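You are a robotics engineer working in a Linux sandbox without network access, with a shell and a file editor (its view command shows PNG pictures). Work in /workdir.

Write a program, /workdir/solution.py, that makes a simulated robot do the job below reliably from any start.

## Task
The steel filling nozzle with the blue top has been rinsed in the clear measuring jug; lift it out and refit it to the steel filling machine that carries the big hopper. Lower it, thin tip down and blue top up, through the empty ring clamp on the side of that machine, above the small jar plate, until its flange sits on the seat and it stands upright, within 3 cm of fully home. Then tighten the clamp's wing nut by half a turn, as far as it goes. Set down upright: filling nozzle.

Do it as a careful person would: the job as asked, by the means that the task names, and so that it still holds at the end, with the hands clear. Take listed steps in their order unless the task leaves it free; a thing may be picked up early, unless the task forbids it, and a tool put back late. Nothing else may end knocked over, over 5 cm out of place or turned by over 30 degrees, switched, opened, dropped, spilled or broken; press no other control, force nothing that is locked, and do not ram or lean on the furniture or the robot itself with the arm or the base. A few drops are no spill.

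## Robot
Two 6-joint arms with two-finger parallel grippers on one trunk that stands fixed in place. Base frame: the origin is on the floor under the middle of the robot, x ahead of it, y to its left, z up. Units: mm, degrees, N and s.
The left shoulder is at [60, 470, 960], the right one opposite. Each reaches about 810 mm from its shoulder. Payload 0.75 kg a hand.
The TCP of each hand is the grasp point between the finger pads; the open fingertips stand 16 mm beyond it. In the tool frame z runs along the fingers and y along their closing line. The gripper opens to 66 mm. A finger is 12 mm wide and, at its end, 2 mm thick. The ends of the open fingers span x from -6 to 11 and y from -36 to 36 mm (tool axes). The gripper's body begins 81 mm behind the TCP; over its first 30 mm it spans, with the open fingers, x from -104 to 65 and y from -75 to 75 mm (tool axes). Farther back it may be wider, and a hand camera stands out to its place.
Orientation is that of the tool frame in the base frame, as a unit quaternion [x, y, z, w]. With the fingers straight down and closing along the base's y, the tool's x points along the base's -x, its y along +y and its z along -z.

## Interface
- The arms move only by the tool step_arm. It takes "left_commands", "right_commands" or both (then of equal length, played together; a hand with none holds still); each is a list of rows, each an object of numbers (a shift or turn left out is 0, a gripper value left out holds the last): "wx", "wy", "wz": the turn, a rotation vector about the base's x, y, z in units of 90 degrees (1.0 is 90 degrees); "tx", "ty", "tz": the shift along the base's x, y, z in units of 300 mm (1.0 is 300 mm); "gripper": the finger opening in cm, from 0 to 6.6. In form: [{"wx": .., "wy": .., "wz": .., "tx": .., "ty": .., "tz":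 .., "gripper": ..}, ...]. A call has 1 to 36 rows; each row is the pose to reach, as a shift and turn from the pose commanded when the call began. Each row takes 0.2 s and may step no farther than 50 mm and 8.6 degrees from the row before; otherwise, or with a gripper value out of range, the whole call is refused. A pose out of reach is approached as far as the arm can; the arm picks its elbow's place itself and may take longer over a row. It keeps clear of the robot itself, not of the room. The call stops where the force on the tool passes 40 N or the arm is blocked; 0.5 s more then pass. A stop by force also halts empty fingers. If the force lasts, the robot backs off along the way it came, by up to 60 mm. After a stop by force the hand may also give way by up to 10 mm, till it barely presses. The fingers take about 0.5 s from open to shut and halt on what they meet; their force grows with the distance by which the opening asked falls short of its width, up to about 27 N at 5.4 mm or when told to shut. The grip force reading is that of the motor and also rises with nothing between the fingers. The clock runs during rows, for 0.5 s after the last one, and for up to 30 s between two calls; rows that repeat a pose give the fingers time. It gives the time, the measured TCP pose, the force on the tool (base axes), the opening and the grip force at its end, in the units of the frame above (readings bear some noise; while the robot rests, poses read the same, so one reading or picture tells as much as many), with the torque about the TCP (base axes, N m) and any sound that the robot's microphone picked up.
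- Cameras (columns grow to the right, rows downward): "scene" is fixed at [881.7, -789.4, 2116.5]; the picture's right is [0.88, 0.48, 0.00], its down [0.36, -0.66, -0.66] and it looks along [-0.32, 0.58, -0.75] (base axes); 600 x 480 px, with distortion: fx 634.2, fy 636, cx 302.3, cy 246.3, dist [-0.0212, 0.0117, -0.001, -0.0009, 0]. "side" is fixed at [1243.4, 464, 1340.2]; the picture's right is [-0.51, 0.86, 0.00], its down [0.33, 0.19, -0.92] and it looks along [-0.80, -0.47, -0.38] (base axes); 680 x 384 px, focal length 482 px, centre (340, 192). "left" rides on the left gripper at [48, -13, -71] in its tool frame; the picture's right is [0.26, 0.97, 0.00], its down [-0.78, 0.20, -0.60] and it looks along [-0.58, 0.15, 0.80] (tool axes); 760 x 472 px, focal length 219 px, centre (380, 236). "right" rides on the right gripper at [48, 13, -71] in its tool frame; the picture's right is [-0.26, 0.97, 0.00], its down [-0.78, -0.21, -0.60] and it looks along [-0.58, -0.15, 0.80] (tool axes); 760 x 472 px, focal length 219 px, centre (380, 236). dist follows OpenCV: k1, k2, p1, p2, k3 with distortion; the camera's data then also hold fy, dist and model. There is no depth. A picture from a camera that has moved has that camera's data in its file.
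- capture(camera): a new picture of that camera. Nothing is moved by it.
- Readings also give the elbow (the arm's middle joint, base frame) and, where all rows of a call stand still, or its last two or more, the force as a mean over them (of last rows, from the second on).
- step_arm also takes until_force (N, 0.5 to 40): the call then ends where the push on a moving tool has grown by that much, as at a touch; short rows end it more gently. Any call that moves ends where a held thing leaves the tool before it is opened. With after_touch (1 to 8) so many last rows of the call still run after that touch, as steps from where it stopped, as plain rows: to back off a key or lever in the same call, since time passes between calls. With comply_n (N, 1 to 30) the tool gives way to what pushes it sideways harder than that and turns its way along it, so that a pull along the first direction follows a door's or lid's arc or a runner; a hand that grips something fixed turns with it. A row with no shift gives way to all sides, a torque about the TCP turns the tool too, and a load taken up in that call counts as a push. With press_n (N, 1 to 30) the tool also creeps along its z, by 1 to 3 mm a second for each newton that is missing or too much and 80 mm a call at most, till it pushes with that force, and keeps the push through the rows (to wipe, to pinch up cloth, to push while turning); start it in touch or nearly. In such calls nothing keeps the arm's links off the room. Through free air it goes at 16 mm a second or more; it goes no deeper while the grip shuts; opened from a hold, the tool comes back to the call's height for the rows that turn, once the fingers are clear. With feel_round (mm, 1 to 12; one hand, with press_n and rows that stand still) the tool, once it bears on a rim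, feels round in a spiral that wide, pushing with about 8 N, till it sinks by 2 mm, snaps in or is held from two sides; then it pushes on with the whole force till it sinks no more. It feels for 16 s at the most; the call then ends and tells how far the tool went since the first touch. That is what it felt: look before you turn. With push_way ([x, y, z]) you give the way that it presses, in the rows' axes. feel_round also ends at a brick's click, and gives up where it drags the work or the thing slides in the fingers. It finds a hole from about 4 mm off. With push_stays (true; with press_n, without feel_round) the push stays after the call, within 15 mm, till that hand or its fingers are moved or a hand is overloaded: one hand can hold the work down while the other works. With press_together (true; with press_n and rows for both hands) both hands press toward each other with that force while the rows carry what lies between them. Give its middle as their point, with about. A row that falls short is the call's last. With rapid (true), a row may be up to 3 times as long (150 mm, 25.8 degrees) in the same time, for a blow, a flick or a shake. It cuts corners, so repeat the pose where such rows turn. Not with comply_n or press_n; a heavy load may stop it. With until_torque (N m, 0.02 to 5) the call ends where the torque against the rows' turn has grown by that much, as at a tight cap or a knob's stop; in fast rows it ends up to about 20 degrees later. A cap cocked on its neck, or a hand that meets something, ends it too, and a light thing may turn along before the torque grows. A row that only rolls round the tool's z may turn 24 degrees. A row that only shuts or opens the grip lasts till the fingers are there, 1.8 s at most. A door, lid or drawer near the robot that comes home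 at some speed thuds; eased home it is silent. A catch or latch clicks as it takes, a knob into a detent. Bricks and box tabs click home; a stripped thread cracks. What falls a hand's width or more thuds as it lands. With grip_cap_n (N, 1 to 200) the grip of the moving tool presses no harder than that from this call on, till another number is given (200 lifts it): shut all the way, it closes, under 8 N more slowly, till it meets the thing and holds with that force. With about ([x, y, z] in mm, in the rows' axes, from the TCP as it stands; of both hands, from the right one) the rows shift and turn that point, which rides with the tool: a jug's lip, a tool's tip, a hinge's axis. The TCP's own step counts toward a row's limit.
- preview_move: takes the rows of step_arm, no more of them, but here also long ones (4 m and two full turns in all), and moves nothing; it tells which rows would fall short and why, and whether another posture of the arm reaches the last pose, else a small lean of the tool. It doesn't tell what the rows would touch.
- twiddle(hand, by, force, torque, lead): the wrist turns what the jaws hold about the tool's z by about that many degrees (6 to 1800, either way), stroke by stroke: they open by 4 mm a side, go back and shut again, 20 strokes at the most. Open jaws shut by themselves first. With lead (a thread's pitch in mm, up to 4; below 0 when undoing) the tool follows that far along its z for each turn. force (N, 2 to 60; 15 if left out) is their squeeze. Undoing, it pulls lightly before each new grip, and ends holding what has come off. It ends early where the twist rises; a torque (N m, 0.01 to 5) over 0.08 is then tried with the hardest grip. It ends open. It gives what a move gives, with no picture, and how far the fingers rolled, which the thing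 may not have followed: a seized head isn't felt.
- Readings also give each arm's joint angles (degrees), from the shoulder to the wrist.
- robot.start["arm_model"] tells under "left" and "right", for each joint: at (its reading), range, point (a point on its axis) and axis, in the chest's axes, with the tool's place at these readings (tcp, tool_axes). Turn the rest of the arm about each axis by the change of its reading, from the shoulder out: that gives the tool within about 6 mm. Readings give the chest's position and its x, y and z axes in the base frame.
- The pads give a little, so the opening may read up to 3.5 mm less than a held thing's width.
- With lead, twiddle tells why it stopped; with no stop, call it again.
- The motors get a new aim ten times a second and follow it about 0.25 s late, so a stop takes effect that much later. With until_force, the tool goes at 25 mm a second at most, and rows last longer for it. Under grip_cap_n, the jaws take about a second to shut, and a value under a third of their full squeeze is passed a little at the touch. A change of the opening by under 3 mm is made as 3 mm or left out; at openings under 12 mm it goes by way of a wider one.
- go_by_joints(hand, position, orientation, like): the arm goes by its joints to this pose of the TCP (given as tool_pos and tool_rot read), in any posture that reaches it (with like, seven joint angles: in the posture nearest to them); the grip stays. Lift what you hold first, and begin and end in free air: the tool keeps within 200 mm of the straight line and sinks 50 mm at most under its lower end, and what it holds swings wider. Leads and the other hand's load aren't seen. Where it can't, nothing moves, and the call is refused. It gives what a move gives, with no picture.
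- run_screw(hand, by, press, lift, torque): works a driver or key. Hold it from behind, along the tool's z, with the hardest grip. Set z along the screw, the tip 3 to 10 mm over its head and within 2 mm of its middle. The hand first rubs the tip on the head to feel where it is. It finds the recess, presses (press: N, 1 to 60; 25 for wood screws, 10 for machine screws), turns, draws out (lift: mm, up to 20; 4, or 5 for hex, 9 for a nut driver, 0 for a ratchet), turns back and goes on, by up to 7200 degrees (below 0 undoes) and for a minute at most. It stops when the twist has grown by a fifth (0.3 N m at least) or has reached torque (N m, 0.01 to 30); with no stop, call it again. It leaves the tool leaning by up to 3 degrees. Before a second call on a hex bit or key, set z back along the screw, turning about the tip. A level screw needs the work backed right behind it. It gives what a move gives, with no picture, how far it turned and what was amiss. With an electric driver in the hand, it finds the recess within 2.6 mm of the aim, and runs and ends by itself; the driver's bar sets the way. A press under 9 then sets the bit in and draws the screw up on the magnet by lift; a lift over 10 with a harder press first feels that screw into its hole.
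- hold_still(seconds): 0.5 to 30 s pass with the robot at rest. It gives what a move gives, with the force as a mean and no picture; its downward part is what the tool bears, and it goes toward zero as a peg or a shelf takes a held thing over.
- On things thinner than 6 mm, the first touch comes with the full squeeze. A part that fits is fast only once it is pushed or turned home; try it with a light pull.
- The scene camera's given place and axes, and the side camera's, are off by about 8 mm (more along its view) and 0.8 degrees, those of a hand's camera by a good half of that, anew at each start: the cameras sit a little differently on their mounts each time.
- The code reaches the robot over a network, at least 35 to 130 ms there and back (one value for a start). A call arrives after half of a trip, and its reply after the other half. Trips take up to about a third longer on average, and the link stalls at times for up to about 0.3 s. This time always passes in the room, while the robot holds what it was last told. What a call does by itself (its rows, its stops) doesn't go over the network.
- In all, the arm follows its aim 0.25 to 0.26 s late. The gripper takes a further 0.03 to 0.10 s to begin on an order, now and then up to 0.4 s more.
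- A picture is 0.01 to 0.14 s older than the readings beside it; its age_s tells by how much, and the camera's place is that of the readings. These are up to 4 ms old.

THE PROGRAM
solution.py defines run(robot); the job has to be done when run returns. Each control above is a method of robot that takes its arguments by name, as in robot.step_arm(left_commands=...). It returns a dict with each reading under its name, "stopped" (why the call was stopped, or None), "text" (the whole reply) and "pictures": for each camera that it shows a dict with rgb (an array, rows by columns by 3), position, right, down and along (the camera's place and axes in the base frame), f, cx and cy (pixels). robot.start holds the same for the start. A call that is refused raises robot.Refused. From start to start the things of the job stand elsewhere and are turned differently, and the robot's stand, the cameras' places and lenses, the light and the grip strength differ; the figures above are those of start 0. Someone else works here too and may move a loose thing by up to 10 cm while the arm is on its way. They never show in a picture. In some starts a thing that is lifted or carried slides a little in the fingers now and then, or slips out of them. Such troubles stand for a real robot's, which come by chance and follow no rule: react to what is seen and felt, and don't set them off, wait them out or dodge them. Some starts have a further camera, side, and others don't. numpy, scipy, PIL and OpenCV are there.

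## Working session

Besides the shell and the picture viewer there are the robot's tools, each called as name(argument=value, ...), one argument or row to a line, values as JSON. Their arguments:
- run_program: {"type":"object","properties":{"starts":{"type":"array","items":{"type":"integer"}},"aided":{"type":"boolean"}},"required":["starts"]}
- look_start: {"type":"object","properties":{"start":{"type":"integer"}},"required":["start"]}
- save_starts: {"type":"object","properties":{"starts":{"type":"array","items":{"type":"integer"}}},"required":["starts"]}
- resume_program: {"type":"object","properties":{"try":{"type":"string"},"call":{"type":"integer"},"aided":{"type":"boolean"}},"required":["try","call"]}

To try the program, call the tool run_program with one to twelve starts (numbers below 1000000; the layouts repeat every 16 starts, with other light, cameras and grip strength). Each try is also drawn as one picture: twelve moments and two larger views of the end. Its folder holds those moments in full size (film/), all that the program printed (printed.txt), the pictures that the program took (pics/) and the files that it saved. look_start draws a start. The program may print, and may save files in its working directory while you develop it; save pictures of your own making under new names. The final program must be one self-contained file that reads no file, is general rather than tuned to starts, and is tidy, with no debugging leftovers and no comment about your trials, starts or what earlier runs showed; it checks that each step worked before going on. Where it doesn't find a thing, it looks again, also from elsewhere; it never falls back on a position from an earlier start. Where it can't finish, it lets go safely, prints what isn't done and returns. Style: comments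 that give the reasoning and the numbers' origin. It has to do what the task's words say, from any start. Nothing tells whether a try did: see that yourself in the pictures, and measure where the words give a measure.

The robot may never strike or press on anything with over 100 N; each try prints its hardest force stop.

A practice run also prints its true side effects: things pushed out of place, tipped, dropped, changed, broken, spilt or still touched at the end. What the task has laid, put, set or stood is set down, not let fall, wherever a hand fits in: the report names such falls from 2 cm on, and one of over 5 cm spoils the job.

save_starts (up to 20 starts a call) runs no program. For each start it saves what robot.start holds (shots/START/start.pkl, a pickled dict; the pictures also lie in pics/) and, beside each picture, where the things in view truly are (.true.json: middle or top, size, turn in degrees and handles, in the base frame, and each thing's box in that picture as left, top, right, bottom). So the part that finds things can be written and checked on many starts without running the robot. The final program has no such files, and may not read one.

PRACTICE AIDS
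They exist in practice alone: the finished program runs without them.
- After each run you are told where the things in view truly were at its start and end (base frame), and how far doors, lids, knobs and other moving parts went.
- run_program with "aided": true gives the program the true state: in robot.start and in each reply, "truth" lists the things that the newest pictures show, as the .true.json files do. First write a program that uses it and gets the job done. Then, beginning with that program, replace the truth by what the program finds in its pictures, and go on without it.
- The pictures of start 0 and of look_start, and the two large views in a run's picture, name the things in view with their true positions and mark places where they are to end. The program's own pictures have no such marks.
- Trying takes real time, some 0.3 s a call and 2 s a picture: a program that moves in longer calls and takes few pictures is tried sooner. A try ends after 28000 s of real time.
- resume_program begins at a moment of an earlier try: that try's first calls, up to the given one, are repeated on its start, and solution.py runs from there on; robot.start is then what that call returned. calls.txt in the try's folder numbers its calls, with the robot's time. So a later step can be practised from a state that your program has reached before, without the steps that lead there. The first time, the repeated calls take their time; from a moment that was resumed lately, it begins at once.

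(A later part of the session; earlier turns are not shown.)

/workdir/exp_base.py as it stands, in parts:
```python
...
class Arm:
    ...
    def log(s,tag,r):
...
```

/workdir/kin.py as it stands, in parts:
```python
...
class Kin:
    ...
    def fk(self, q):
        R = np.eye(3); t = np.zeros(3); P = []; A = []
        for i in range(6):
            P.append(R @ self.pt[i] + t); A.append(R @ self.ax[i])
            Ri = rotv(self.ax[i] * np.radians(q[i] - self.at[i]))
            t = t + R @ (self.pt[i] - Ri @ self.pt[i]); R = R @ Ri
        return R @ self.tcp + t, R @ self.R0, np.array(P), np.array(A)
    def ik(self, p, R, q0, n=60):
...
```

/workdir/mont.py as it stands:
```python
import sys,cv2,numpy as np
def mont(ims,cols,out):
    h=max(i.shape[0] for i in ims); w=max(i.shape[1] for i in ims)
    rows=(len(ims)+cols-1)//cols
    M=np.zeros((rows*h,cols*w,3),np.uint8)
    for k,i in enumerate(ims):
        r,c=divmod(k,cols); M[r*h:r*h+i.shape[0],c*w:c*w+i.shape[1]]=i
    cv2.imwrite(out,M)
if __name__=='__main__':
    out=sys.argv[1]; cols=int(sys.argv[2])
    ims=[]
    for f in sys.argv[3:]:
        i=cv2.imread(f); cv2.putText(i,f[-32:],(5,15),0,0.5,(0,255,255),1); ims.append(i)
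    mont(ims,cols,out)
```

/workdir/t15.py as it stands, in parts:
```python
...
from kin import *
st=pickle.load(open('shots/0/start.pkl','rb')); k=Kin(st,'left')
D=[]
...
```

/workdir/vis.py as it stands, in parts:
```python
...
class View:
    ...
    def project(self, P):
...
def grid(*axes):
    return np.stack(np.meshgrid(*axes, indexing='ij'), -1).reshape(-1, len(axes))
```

View /workdir/v/a.png

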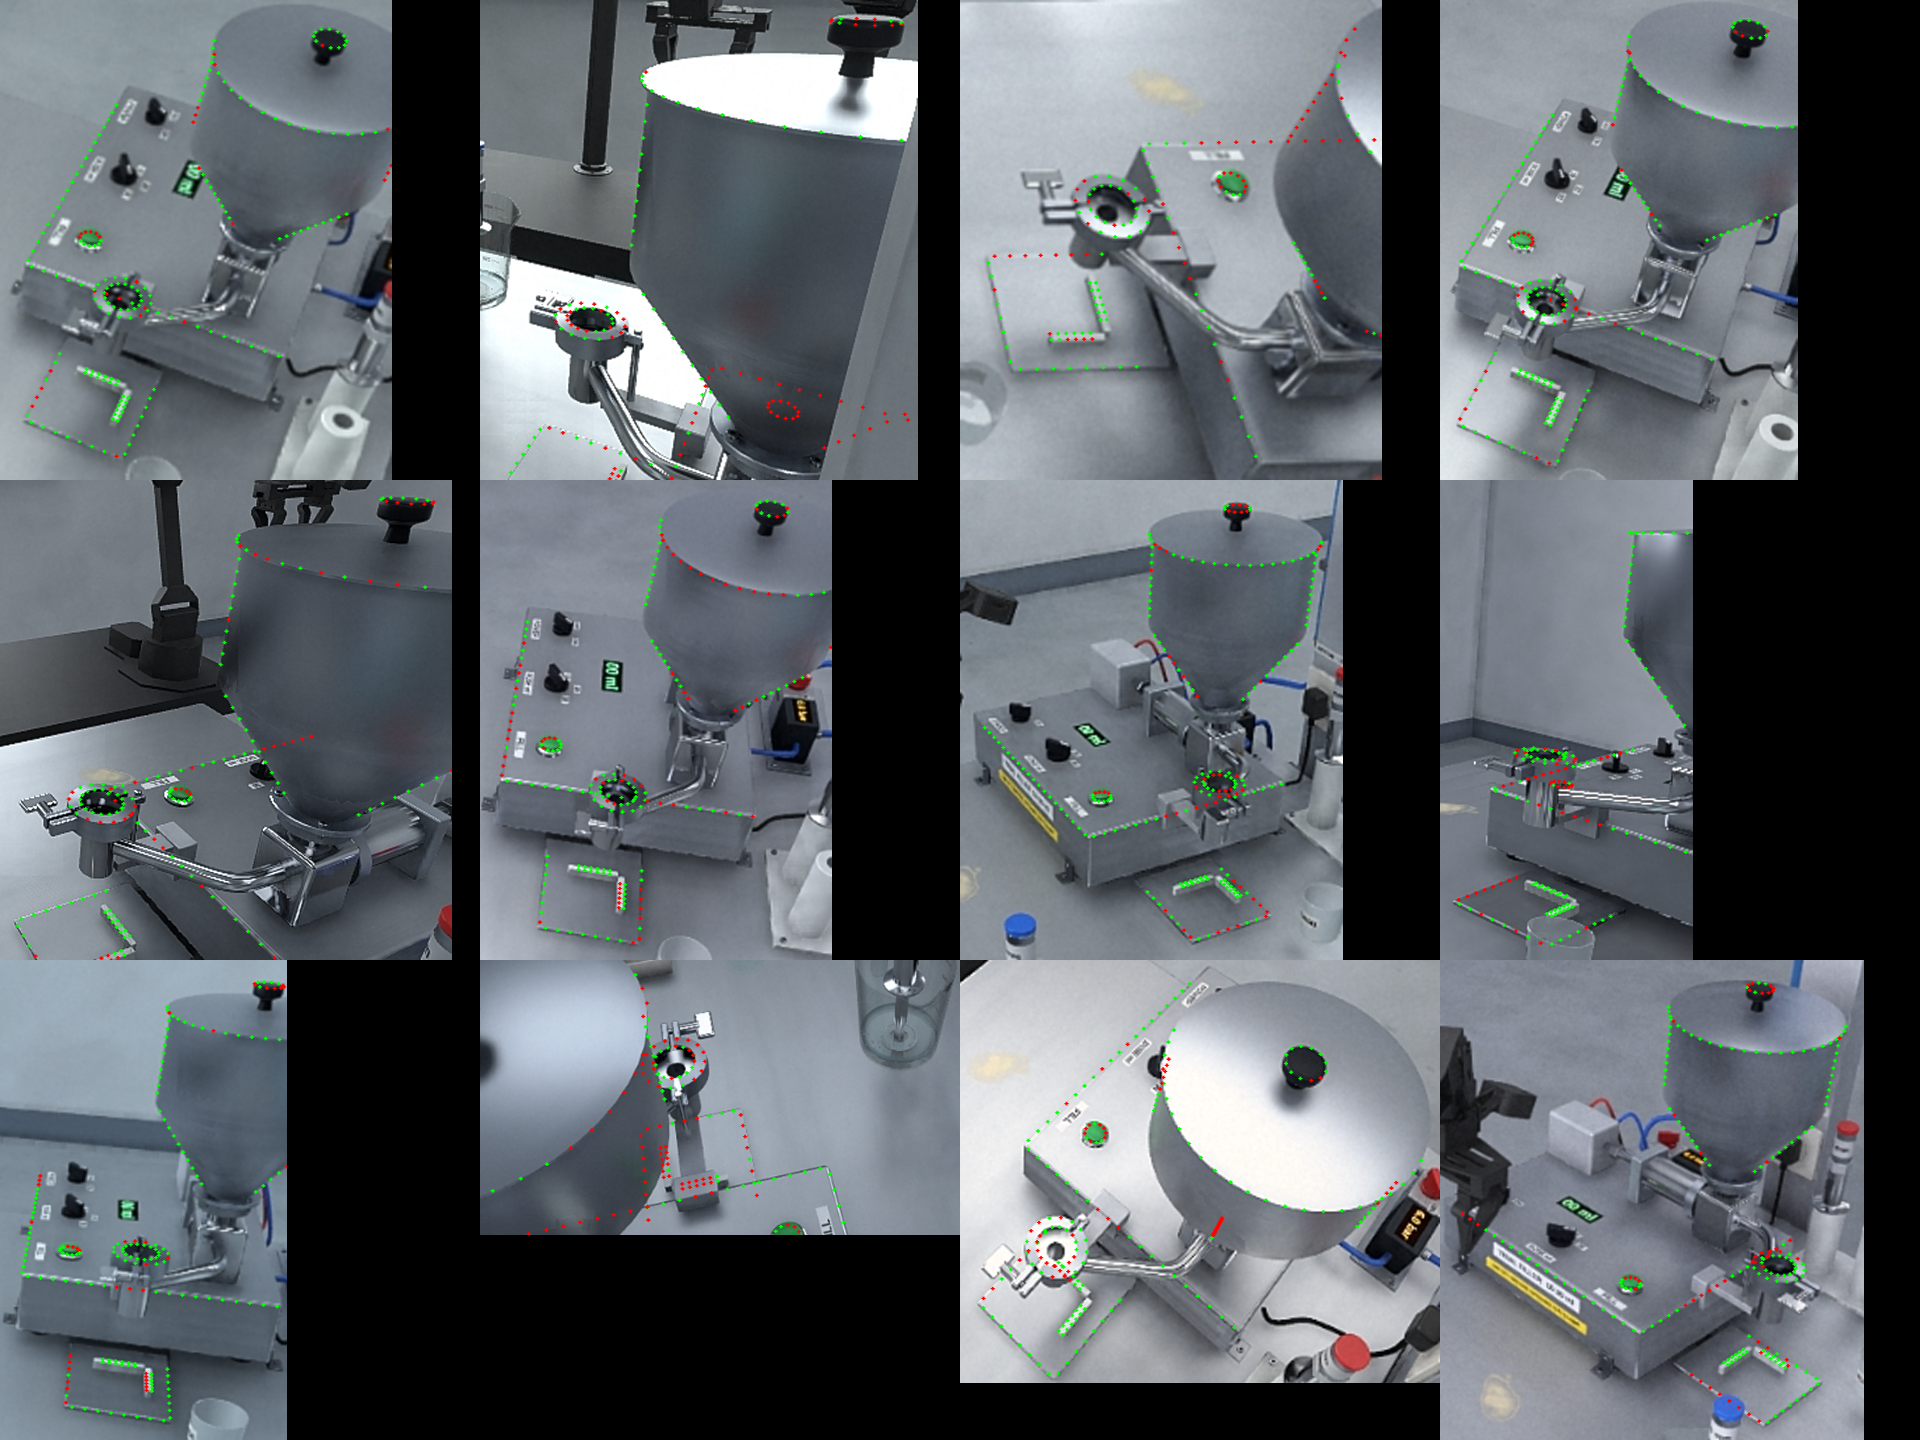

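```bash
cd /workdir
cat > t19.py <<'E'
from t3 import *
L=pickle.load(open('runs/004_start0/log.pkl','rb'))
print(L[3][1]['text']); print(L[3][1].keys())
for tag,r,cp,cR in L:
    if r.get('stopped'): print(r['text'])
L=pickle.load(open('runs/003_start0/log.pkl','rb'))
print({k:v for k,v in L[2][1]['pictures']['left'].items() if k!='rgb'}); print(L[2][1]['text'])
V=pickle.load(open('V.pkl','rb'))
def crop(v,P,half,k):
    u,w=v.project(P); return cv2.warpAffine(v.rgb[...,::-1].copy(),np.array([[k,0,half-k*u],[0,k,half*.75-k*w]]),(2*half,int(1.5*half)),flags=cv2.INTER_CUBIC)
g=lambda i:(255*(i/255.)**.55).astype(np.uint8)
mont([g(crop(V[8],[380,110,1040],450,5)),g(crop(V[19],[420,80,1200],450,5)),g(crop(V[23],[640,320,1250],450,5)),g(crop(V[7],[380,110,1040],450,6))],2,'v/a.png')
E
python3 t19.py; cat t5.py
```

```text
clock: 5.9
left_tool_pos: [366.8, 104.4, 1147.4]
left_tool_rot: [0.686, -0.181, 0.678, 0.191]
left_wrist_force: [-1.5, -3.1, -7.7]
left_ft_torque: [-0.12, -0.19, 0.25]
left_gripper_width: 66.0
left_finger_force: 0.0
left_joint angles: [63.0, -7.5, 0.0, 120.3, -120.8, 38.7, -51.5]
left_elbow: [69.1, 451.9, 1265.0]
right_tool_pos: [300.4, -469.8, 1158.0]
right_tool_rot: [0.002, 1.0, 0.001, -0.003]
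right_wrist_force: [0.8, 0.9, 1.2]
right_ft_torque: [0.1, 0.04, 0.0]
right_gripper_width: 66.0
right_finger_force: 0.0
right_joint angles: [0.0, -19.3, 0.0, 90.8, 0.1, 108.8, 0.2]
right_elbow: [17.0, -470.0, 1263.2]
left joints allow a turn about the tool's z of: [120.0, -220.0]
chest position: [-0.0, 0.1, 959.9]
chest axes: [[1.0, 0.0, 0.0], [0.0, 1.0, 0.0], [0.0, 0.0, 1.0]]
dict_keys(['stopped', 'text', 'clock', 'left_tool_pos', 'left_tool_rot', 'left_wrist_force', 'left_ft_torque', 'left_gripper_width', 'left_finger_force', 'left_joint angles', 'left_elbow', 'right_tool_pos', 'right_tool_rot', 'right_wrist_force', 'right_ft_torque', 'right_gripper_width', 'right_finger_force', 'right_joint angles', 'right_elbow', "left joints allow a turn about the tool's z of", 'chest position', 'chest axes', 'truth', 'pictures'])
clock: 54.3
left_tool_pos: [475.0, 38.3, 1165.8]
left_tool_rot: [0.693, -0.182, 0.673, 0.185]
left_wrist_force: [0.5, -0.6, 2.2]
left_ft_torque: [-0.02, 0.09, -0.09]
left_gripper_width: 0.0
left_finger_force: 20.9
left_joint angles: [53.8, 11.7, 0.0, 92.0, -115.7, 26.4, -60.6]
left_elbow: [130.2, 373.9, 1241.8]
right_tool_pos: [300.2, -469.9, 1157.9]
right_tool_rot: [0.002, 1.0, 0.0, -0.003]
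right_wrist_force: [0.1, 0.0, -0.5]
right_ft_torque: [0.03, -0.03, 0.04]
right_gripper_width: 66.0
right_finger_force: 0.0
right_joint angles: [0.0, -19.3, 0.0, 90.8, 0.0, 108.8, 0.2]
right_elbow: [17.0, -470.0, 1263.2]
left joints allow a turn about the tool's z of: [110.0, -230.0]
chest position: [-0.0, 0.1, 959.9]
chest axes: [[1.0, 0.0, 0.0], [0.0, 1.0, 0.0], [0.0, 0.0, 1.0]]
stopped in row 5 (left hand): the held thing left the tool; the commanded pose is now the measured one
{'position': array([ 312.9,  152.6, 1194.1]), 'right': array([-0.48, -0.83,  0.28]), 'down': array([-0.63,  0.11, -0.77]), 'along': array([ 0.61, -0.55, -0.58]), 'f': 218.9, 'cx': 380.0, 'cy': 236.0, 'age_s': 0.053}
taken
import pickle,sys,time
from vis import *
from kin import *
np.set_printoptions(precision=1,suppress=True,linewidth=200)
run=sys.argv[1]; side=sys.argv[2]
s=run.split('start')[1].split('_')[0]
st=pickle.load(open(f'shots/{int(s)%16}/start.pkl','rb')); k=Kin(st,side)
L=pickle.load(open(run+'/log.pkl','rb'))
qp=None
for tag,r,cp,cR in L:
    if side+'_tool_pos' in r:
        q=np.array(r[side+'_joint angles'])[Kin.IDX]
        qc,e=k.ik(cp,cR,q)
        p,R,P,A=k.fk(q)
        J=np.r_[np.cross(A,p-P).T/1000,A.T]
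        tau=J.T@np.r_[r[side+'_wrist_force'],r[side+'_ft_torque']]
        print(tag,'q',q,'dq',q-qp if qp is not None else '','lag',qc-q,'tau',np.round(tau,1),'fkerr',p-r[side+'_tool_pos'],'ike %.0f'%e)
        qp=q
    for cam,pp in r.get('pictures',{}).items():
        if cam==side and len(sys.argv)>3:
            v=View(pp); C,sd,cnt,_=level(v); w=Rot.from_matrix(C).as_rotvec(degrees=True)
            print('      corr',w,'tool',R.T@w,'sd',sd.max().round(2))
```

View /workdir/v/a.png

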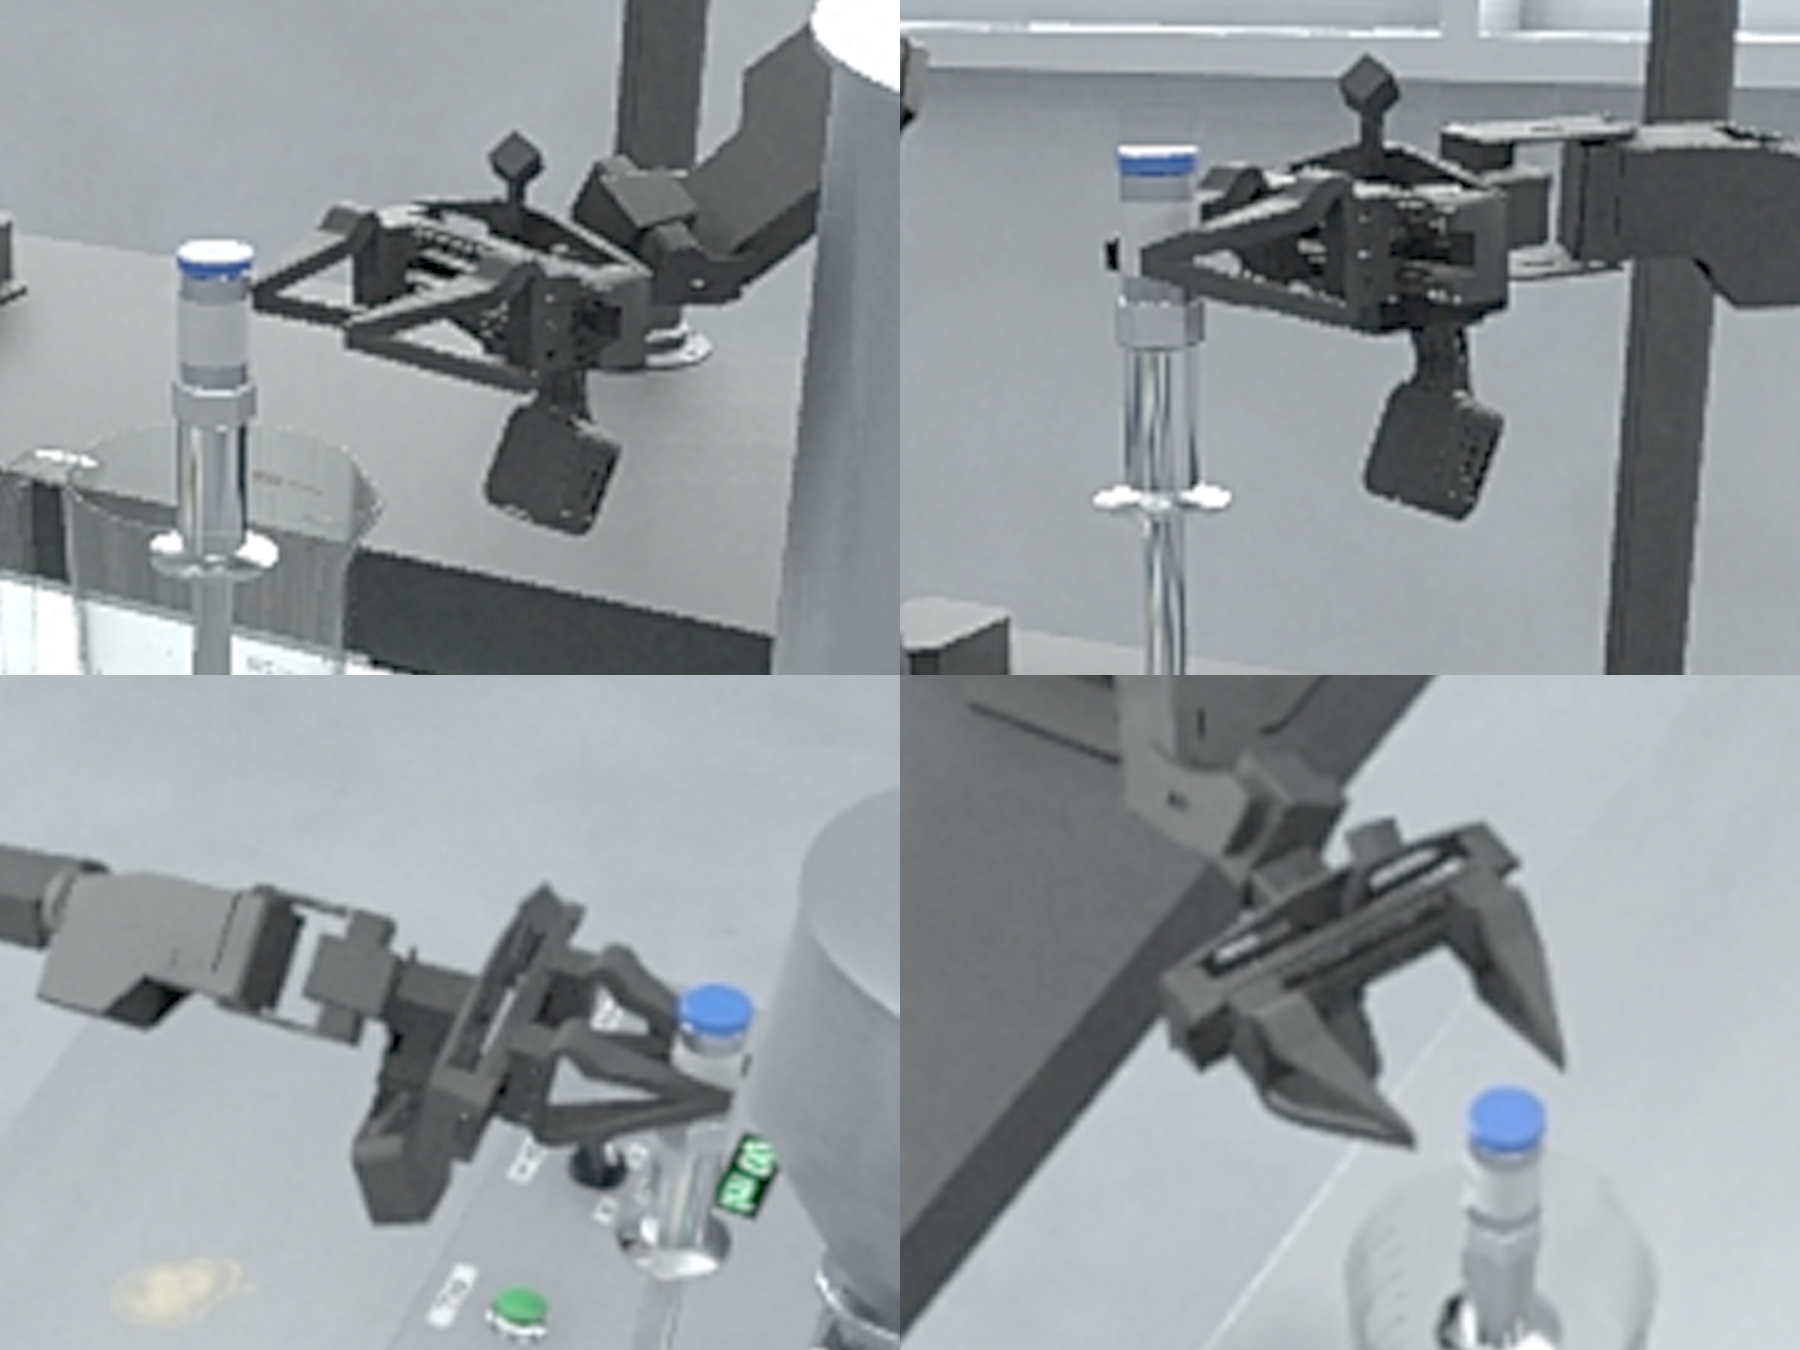

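```bash
cd /workdir; cat > t20.py <<'E'
import pickle,sys
from vis import *
from kin import *
np.set_printoptions(precision=2,suppress=True,linewidth=200)
st=pickle.load(open('shots/0/start.pkl','rb')); k=Kin(st,'left')
import matplotlib; matplotlib.use('Agg'); import matplotlib.pyplot as plt
fig,ax=plt.subplots(6,1,figsize=(16,13))
off=0
for run in('002','003','004'):
    L=pickle.load(open(f'runs/{run}_start0/log.pkl','rb')); Q=[];C=[]
    for tag,r,cp,cR in L:
        if 'left_tool_pos' in r:
            if r.get('stopped'): break
            q=np.array(r['left_joint angles'])[Kin.IDX]; q,_=k.ik(np.array(r['left_tool_pos']),Rot.from_quat(r['left_tool_rot']).as_matrix(),q)
            Q.append(q); C.append(k.ik(cp,cR,q)[0])
    Q=np.array(Q);C=np.array(C); dq=np.diff(Q,axis=0,prepend=Q[:1])
    for j in range(6):
        ax[j].scatter(off+np.arange(len(Q)),(C-Q)[:,j],c=['r' if d>.1 else 'b' if d<-.1 else 'k' for d in dq[:,j]]); ax[j].grid(True); ax[j].set_ylim(-4 if j in(1,2) else -1.5,1.5)
    off+=len(Q)+3
plt.tight_layout(); plt.savefig('v/a.png',dpi=90)
E
python3 t20.py
```

```text
Traceback (most recent call last):
  File "/workdir/t20.py", line 6, in <module>
    import matplotlib; matplotlib.use('Agg'); import matplotlib.pyplot as plt
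    ^^^^^^^^^^^^^^^^^
ModuleNotFoundError: No module named 'matplotlib'
```

View /workdir/v/a.png

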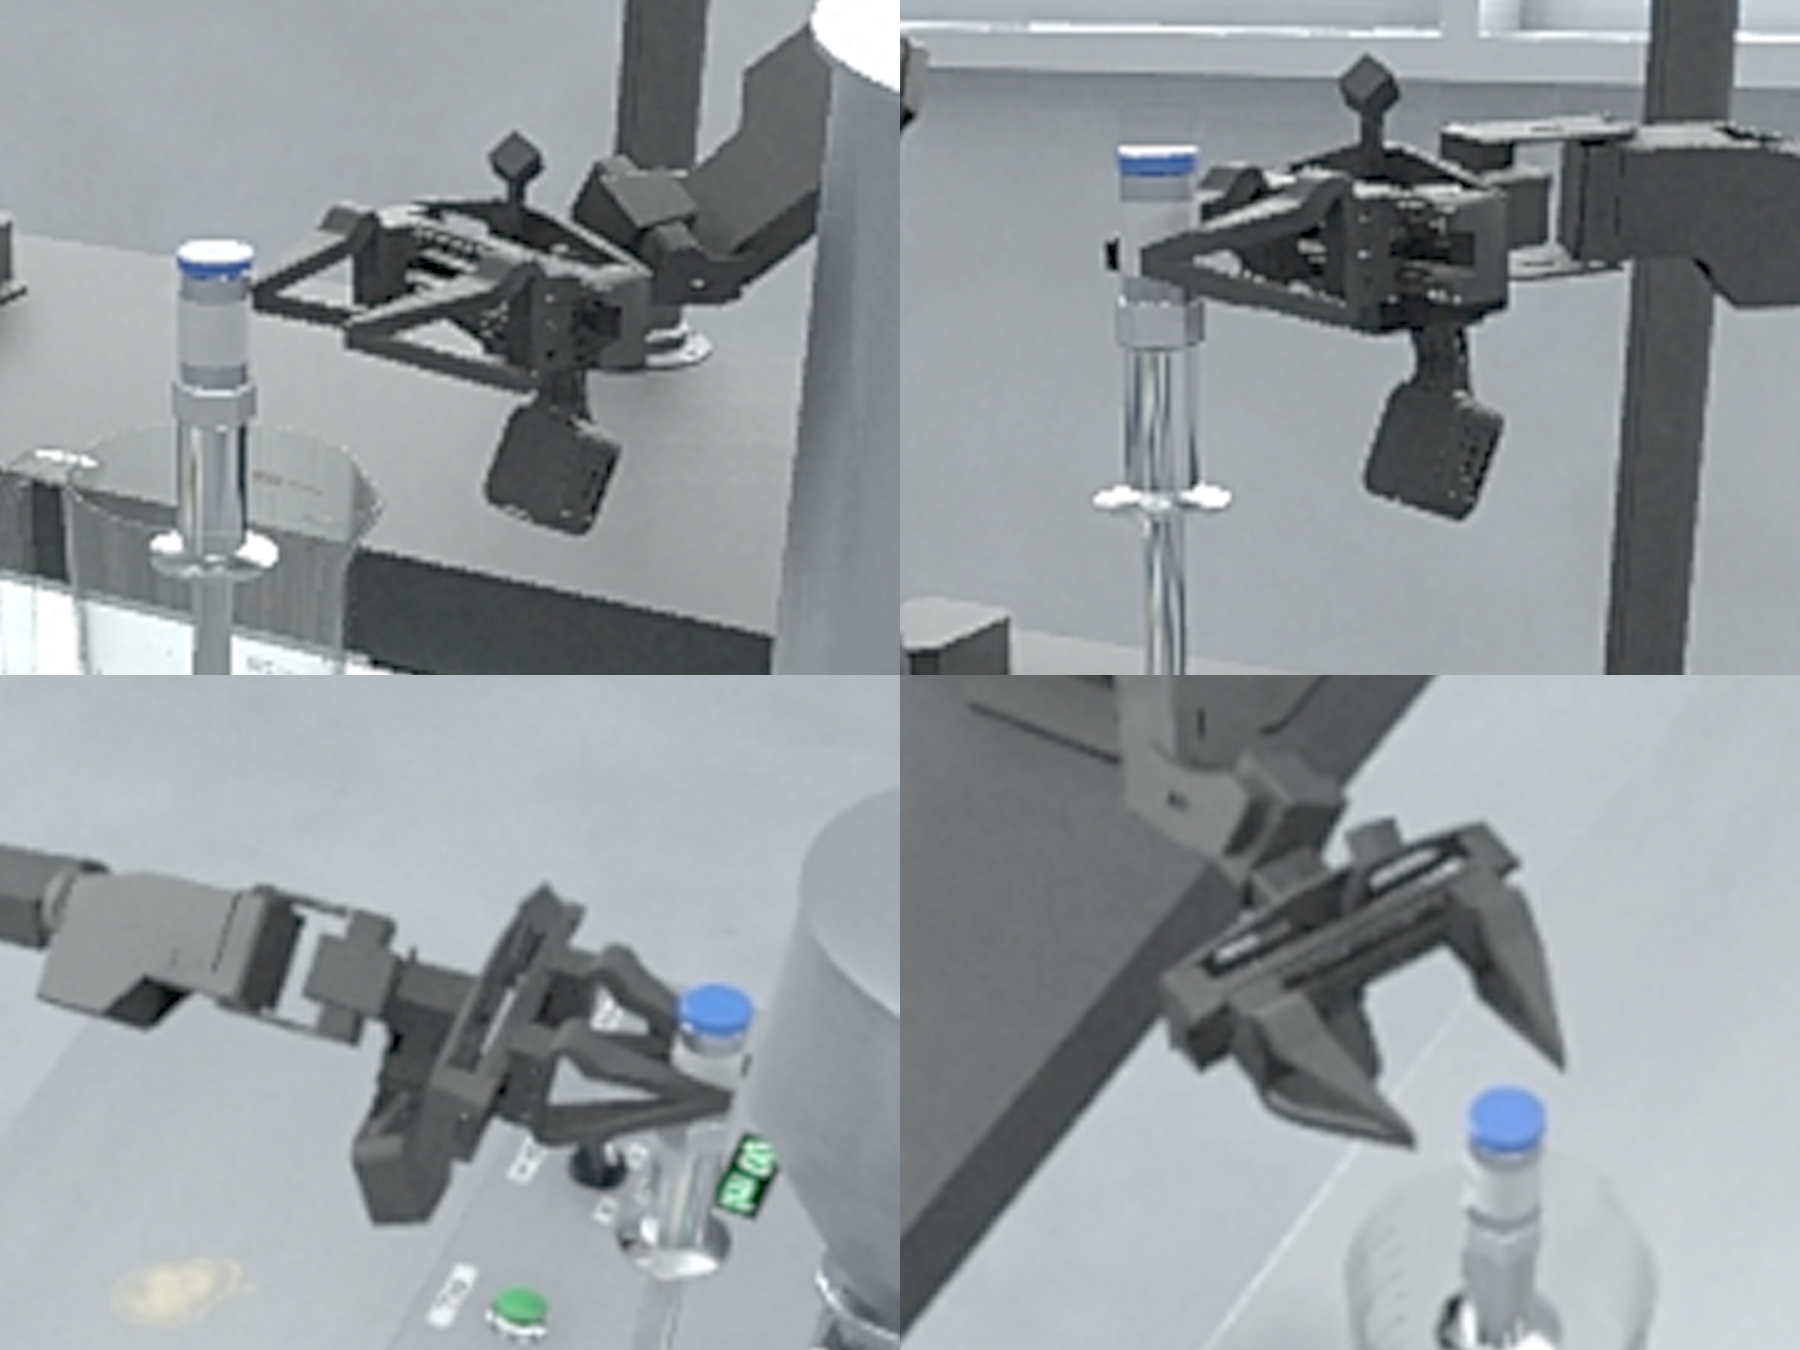

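```bash
cd /workdir; cat > t20.py <<'E'
import pickle,sys
from vis import *
from kin import *
np.set_printoptions(precision=2,suppress=True,linewidth=200,formatter={'float':lambda x:'%6.2f'%x})
st=pickle.load(open('shots/0/start.pkl','rb')); k=Kin(st,'left')
for run in('002','004'):
    L=pickle.load(open(f'runs/{run}_start0/log.pkl','rb')); qp=None
    for tag,r,cp,cR in L:
        if 'left_tool_pos' in r:
            if r.get('stopped'): break
            q=np.array(r['left_joint angles'])[Kin.IDX]; q,_=k.ik(np.array(r['left_tool_pos']),Rot.from_quat(r['left_tool_rot']).as_matrix(),q)
            p,R,P,A=k.fk(q); lev=[(np.cross(x-P,[0,0,-1])*A).sum(1) for x in (P[2],P[4],p)]
            print(tag[:4],'dq',q-qp if qp is not None else q*0,'lag',k.ik(cp,cR,q)[0]-q,'lev %.0f %.0f %.0f %.0f'%(lev[0][1],lev[1][1],lev[2][1],lev[2][2])); qp=q
E
python3 t20.py
```

```text
join dq [  0.00   0.00   0.00   0.00  -0.00   0.00] lag [ -0.10  -0.15  -0.20   0.52  -0.34  -0.20] lev 88 384 558 470
move dq [ -5.15  19.49  -5.63 -45.44  -2.81  46.03] lag [  0.02  -0.10  -1.30   0.42  -0.47  -0.88] lev 180 458 642 461
move dq [ -2.54   9.55 -21.96  18.13   8.10 -21.20] lag [ -0.09   0.02  -1.62   0.85   0.17  -1.08] lev 219 514 701 482
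move dq [ -0.16   3.12   5.37 -17.36  -4.15  19.29] lag [  0.07  -0.04  -0.63   0.37  -0.46  -0.79] lev 230 515 702 472
move dq [  4.77 -18.45  22.16   4.00  -5.16  -3.01] lag [  0.10  -2.84   0.42  -0.00  -0.10  -0.17] lev 155 432 613 458
move dq [ 38.69 -25.91  28.24   3.10  -5.90  -1.30] lag [  0.22  -1.72  -0.12  -0.02  -0.43  -0.01] lev 24 297 468 444
move dq [ -1.74  11.18   5.11 -16.82 -10.51  21.61] lag [  0.02  -0.32   0.10   0.08  -0.47  -0.23] lev 82 310 484 401
move dq [ -4.73   8.21 -10.82  -3.89   4.51   1.13] lag [  0.06  -0.26  -0.95   0.51   0.12  -0.60] lev 124 359 541 417
join dq [  0.00  -0.00   0.00  -0.00   0.00  -0.00] lag [  0.20  -0.09  -0.06  -0.09  -0.08  -0.26] lev 20 297 464 444
free dq [  0.04   0.01   0.12   0.60  -0.44  -1.05] lag [  0.06  -0.51  -0.44  -0.89   0.16   0.59] lev 20 296 464 444
free dq [ -0.04  -0.03  -0.04  -0.81  -0.30   0.35] lag [  0.00  -0.90  -0.65  -0.28   0.27   0.04] lev 20 296 465 445
free dq [ -0.01   0.03  -0.01  -0.17   0.07  -0.06] lag [ -0.09  -1.35  -0.89  -0.31  -0.01  -0.10] lev 20 297 465 445
free dq [  0.08  -0.12  -0.42   0.47   0.08  -0.90] lag [ -0.27  -1.64  -0.72  -0.98  -0.28   0.60] lev 19 297 465 446
free dq [ -0.25  -0.48  -0.06  -1.09  -0.60   0.73] lag [ -0.12  -1.57  -0.91  -0.09   0.11  -0.33] lev 17 295 465 448
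free dq [ -0.07  -0.34  -0.37   0.10  -0.14  -0.58] lag [ -0.15  -1.65  -0.79  -0.39   0.06   0.05] lev 15 295 465 450
free dq [  0.04   0.07   0.00   0.09   0.44   0.25] lag [ -0.12  -1.41  -0.60  -0.33  -0.23  -0.05] lev 15 295 464 449
free dq [ -0.08  -0.07   0.01  -0.11  -0.14   0.14] lag [  0.03  -1.02  -0.43  -0.07   0.06  -0.04] lev 15 295 464 450
free dq [  0.13   0.05  -0.02   0.34   0.20   0.10] lag [ -0.02  -0.76  -0.22  -0.25   0.01   0.01] lev 15 295 464 449
free dq [ -0.02  -0.01   0.19  -0.32   0.14   0.66] lag [  0.07  -0.44  -0.22   0.21   0.03  -0.50] lev 15 295 464 449
free dq [  0.06  -0.02   0.04   0.70  -0.04  -0.43] lag [  0.09  -0.11  -0.08  -0.33   0.22   0.07] lev 15 295 463 448
free dq [  0.13   0.17  -0.04   0.59   0.18  -0.23] lag [  0.03   0.04   0.15  -0.76   0.18   0.45] lev 16 295 463 447
free dq [ -0.02   0.46   0.30  -0.41  -0.06   0.52] lag [  0.12  -0.11   0.03  -0.21   0.39   0.08] lev 18 296 465 446
free dq [  0.06   0.21   0.09  -0.02   0.18   0.30] lag [  0.14  -0.01   0.13  -0.04   0.36  -0.07] lev 20 297 465 445
free dq [  0.08   0.44   0.44  -0.02   0.35   0.47] lag [  0.13  -0.14  -0.12   0.13   0.17  -0.38] lev 22 297 465 443
free dq [  0.08   0.30   0.04   0.31   0.13  -0.12] lag [  0.13  -0.13   0.03  -0.03   0.18  -0.11] lev 24 298 465 442
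free dq [  0.11   0.23   0.17   0.31  -0.03  -0.05] lag [  0.10  -0.04   0.04  -0.19   0.36   0.09] lev 25 299 465 441
free dq [  0.05   0.39   0.26  -0.19   0.15   0.43] lag [  0.12  -0.12  -0.03   0.15   0.37  -0.19] lev 27 299 466 439
free dq [  0.04   0.23   0.11   0.17   0.06   0.07] lag [  0.15  -0.04   0.05   0.13   0.46  -0.11] lev 28 300 466 438
free dq [  0.20   0.31   0.22   0.58   0.59  -0.21] lag [  0.02  -0.03   0.02  -0.30   0.02   0.24] lev 30 300 465 436
free dq [  0.06   0.26   0.23   0.08  -0.09   0.26] lag [  0.04   0.03  -0.02  -0.22   0.26   0.14] lev 31 300 466 434
free dq [  0.02   0.27   0.25  -0.08   0.00   0.46] lag [  0.09   0.06  -0.09   0.01   0.40  -0.17] lev 32 301 466 433
free dq [ -0.03   0.08   0.05  -0.05  -0.01  -0.21] lag [  0.05  -0.33  -0.31  -0.09   0.26  -0.11] lev 33 301 466 433
free dq [ -0.02  -0.00   0.01   0.02  -0.04  -0.17] lag [ -0.00  -0.64  -0.52  -0.27   0.15  -0.10] lev 33 301 466 433
free dq [  0.08   0.05  -0.17   0.38   0.15  -0.68] lag [ -0.15  -1.00  -0.54  -0.80  -0.15   0.43] lev 33 301 466 433
free dq [ -0.09  -0.02  -0.10  -0.96  -0.25   0.37] lag [ -0.14  -1.29  -0.63   0.02  -0.05  -0.08] lev 33 301 467 434
free dq [ -0.09  -0.08  -0.15   0.26  -0.47  -0.27] lag [ -0.13  -1.52  -0.67  -0.39   0.27   0.04] lev 33 302 468 435
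free dq [ -0.15  -0.23  -0.10  -0.07  -0.11  -0.20] lag [ -0.05  -1.60  -0.75  -0.47   0.23   0.09] lev 31 301 468 436
free dq [  0.01  -0.03  -0.21  -0.40  -0.00   0.07] lag [ -0.13  -1.88  -0.73  -0.23   0.09  -0.13] lev 31 301 468 437
free dq [ -0.14  -0.43  -0.56   0.52  -0.31  -0.80] lag [ -0.07  -1.77  -0.36  -0.90   0.25   0.52] lev 29 301 469 440
free dq [  0.07  -0.31  -0.03  -0.26   0.13  -0.03] lag [ -0.21  -1.77  -0.52  -0.79  -0.03   0.40] lev 27 300 468 440
free dq [ -0.03  -0.28  -0.09  -0.56   0.06   0.06] lag [ -0.26  -1.80  -0.62  -0.38  -0.24   0.20] lev 26 300 467 442
free dq [ -0.22  -0.34  -0.39   0.36  -0.64  -0.53] lag [ -0.12  -1.77  -0.42  -0.89   0.25   0.57] lev 24 299 468 444
free dq [  0.03  -0.16  -0.08  -0.83   0.23   0.48] lag [ -0.23  -1.92  -0.53  -0.22  -0.13  -0.06] lev 23 299 468 445
free dq [ -0.29  -0.62   0.04  -0.31  -0.21  -0.04] lag [ -0.01  -1.62  -0.76  -0.05  -0.07  -0.17] lev 20 297 466 446
free dq [ -0.01  -0.26  -0.28   0.43  -0.22  -0.82] lag [ -0.08  -1.67  -0.67  -0.63   0.00   0.50] lev 18 297 466 447
free dq [ -0.12  -0.18  -0.07  -0.51  -0.20   0.26] lag [ -0.03  -1.81  -0.79  -0.27   0.05   0.09] lev 17 296 466 448
free dq [ -0.01  -0.34  -0.18  -0.22   0.07  -0.10] lag [ -0.10  -1.78  -0.79  -0.20  -0.17   0.03] lev 16 295 465 450
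free dq [  1.02   3.29   1.96   2.62   1.75   1.77] lag [  0.08  -0.07   0.25  -0.43   0.48   0.66] lev 33 302 467 433
free dq [ -0.88  -3.50  -1.95  -2.23  -1.86  -1.91] lag [ -0.24  -1.57  -0.80  -0.59  -0.06   0.17] lev 15 295 464 450
free dq [  0.29   1.18   0.62   0.44   1.00   1.42] lag [  0.06  -0.25   0.08   0.16   0.15  -0.05] lev 21 297 465 445
move dq [ -1.56  13.10   5.54 -16.54  10.57  22.06] lag [ -0.37  -0.28   0.17  -0.32   0.23   0.07] lev 89 314 486 396
move dq [ -5.18   7.93 -10.47  -4.02  -4.72   0.97] lag [ -0.04  -0.15  -1.19   0.26  -0.35  -0.36] lev 129 363 542 413
sett dq [ -0.06   0.25  -1.29   0.19  -0.55  -0.10] lag [ -0.01   0.06  -0.81  -0.22   0.54   0.17] lev 130 367 547 417
sett dq [ -0.08   0.35   0.02  -0.28   0.89   0.21] lag [  0.09  -0.11  -0.42  -0.43   0.54   0.48] lev 132 368 547 415
sett dq [  0.13   0.09  -0.07  -0.21   0.18   0.61] lag [  0.06  -0.35   0.02  -0.41   0.37   0.17] lev 132 368 547 415
sett dq [ -0.15  -0.06   0.54  -0.52   0.02   0.30] lag [  0.18  -0.55  -0.06   0.11   0.16  -0.42] lev 132 366 546 414
move dq [ -2.22   5.18  -8.06  -0.68  -3.55  -0.74] lag [ -0.12  -0.19  -0.81  -0.33  -0.12  -0.21] lev 156 400 582 426
sett dq [ -0.12   0.21  -0.79  -0.05  -0.37  -0.33] lag [ -0.17  -0.25  -0.88  -0.13  -0.25  -0.36] lev 157 402 585 428
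move dq [ -0.11   0.11  -0.21  -0.04  -0.17  -0.17] lag [ -0.06  -0.36  -0.67  -0.09  -0.08  -0.19] lev 158 403 586 429
move dq [  0.04  -3.21  -4.48   8.87  -7.31 -11.16] lag [ -0.11  -2.61  -0.86  -0.23  -0.41  -0.01] lev 143 409 592 449
```

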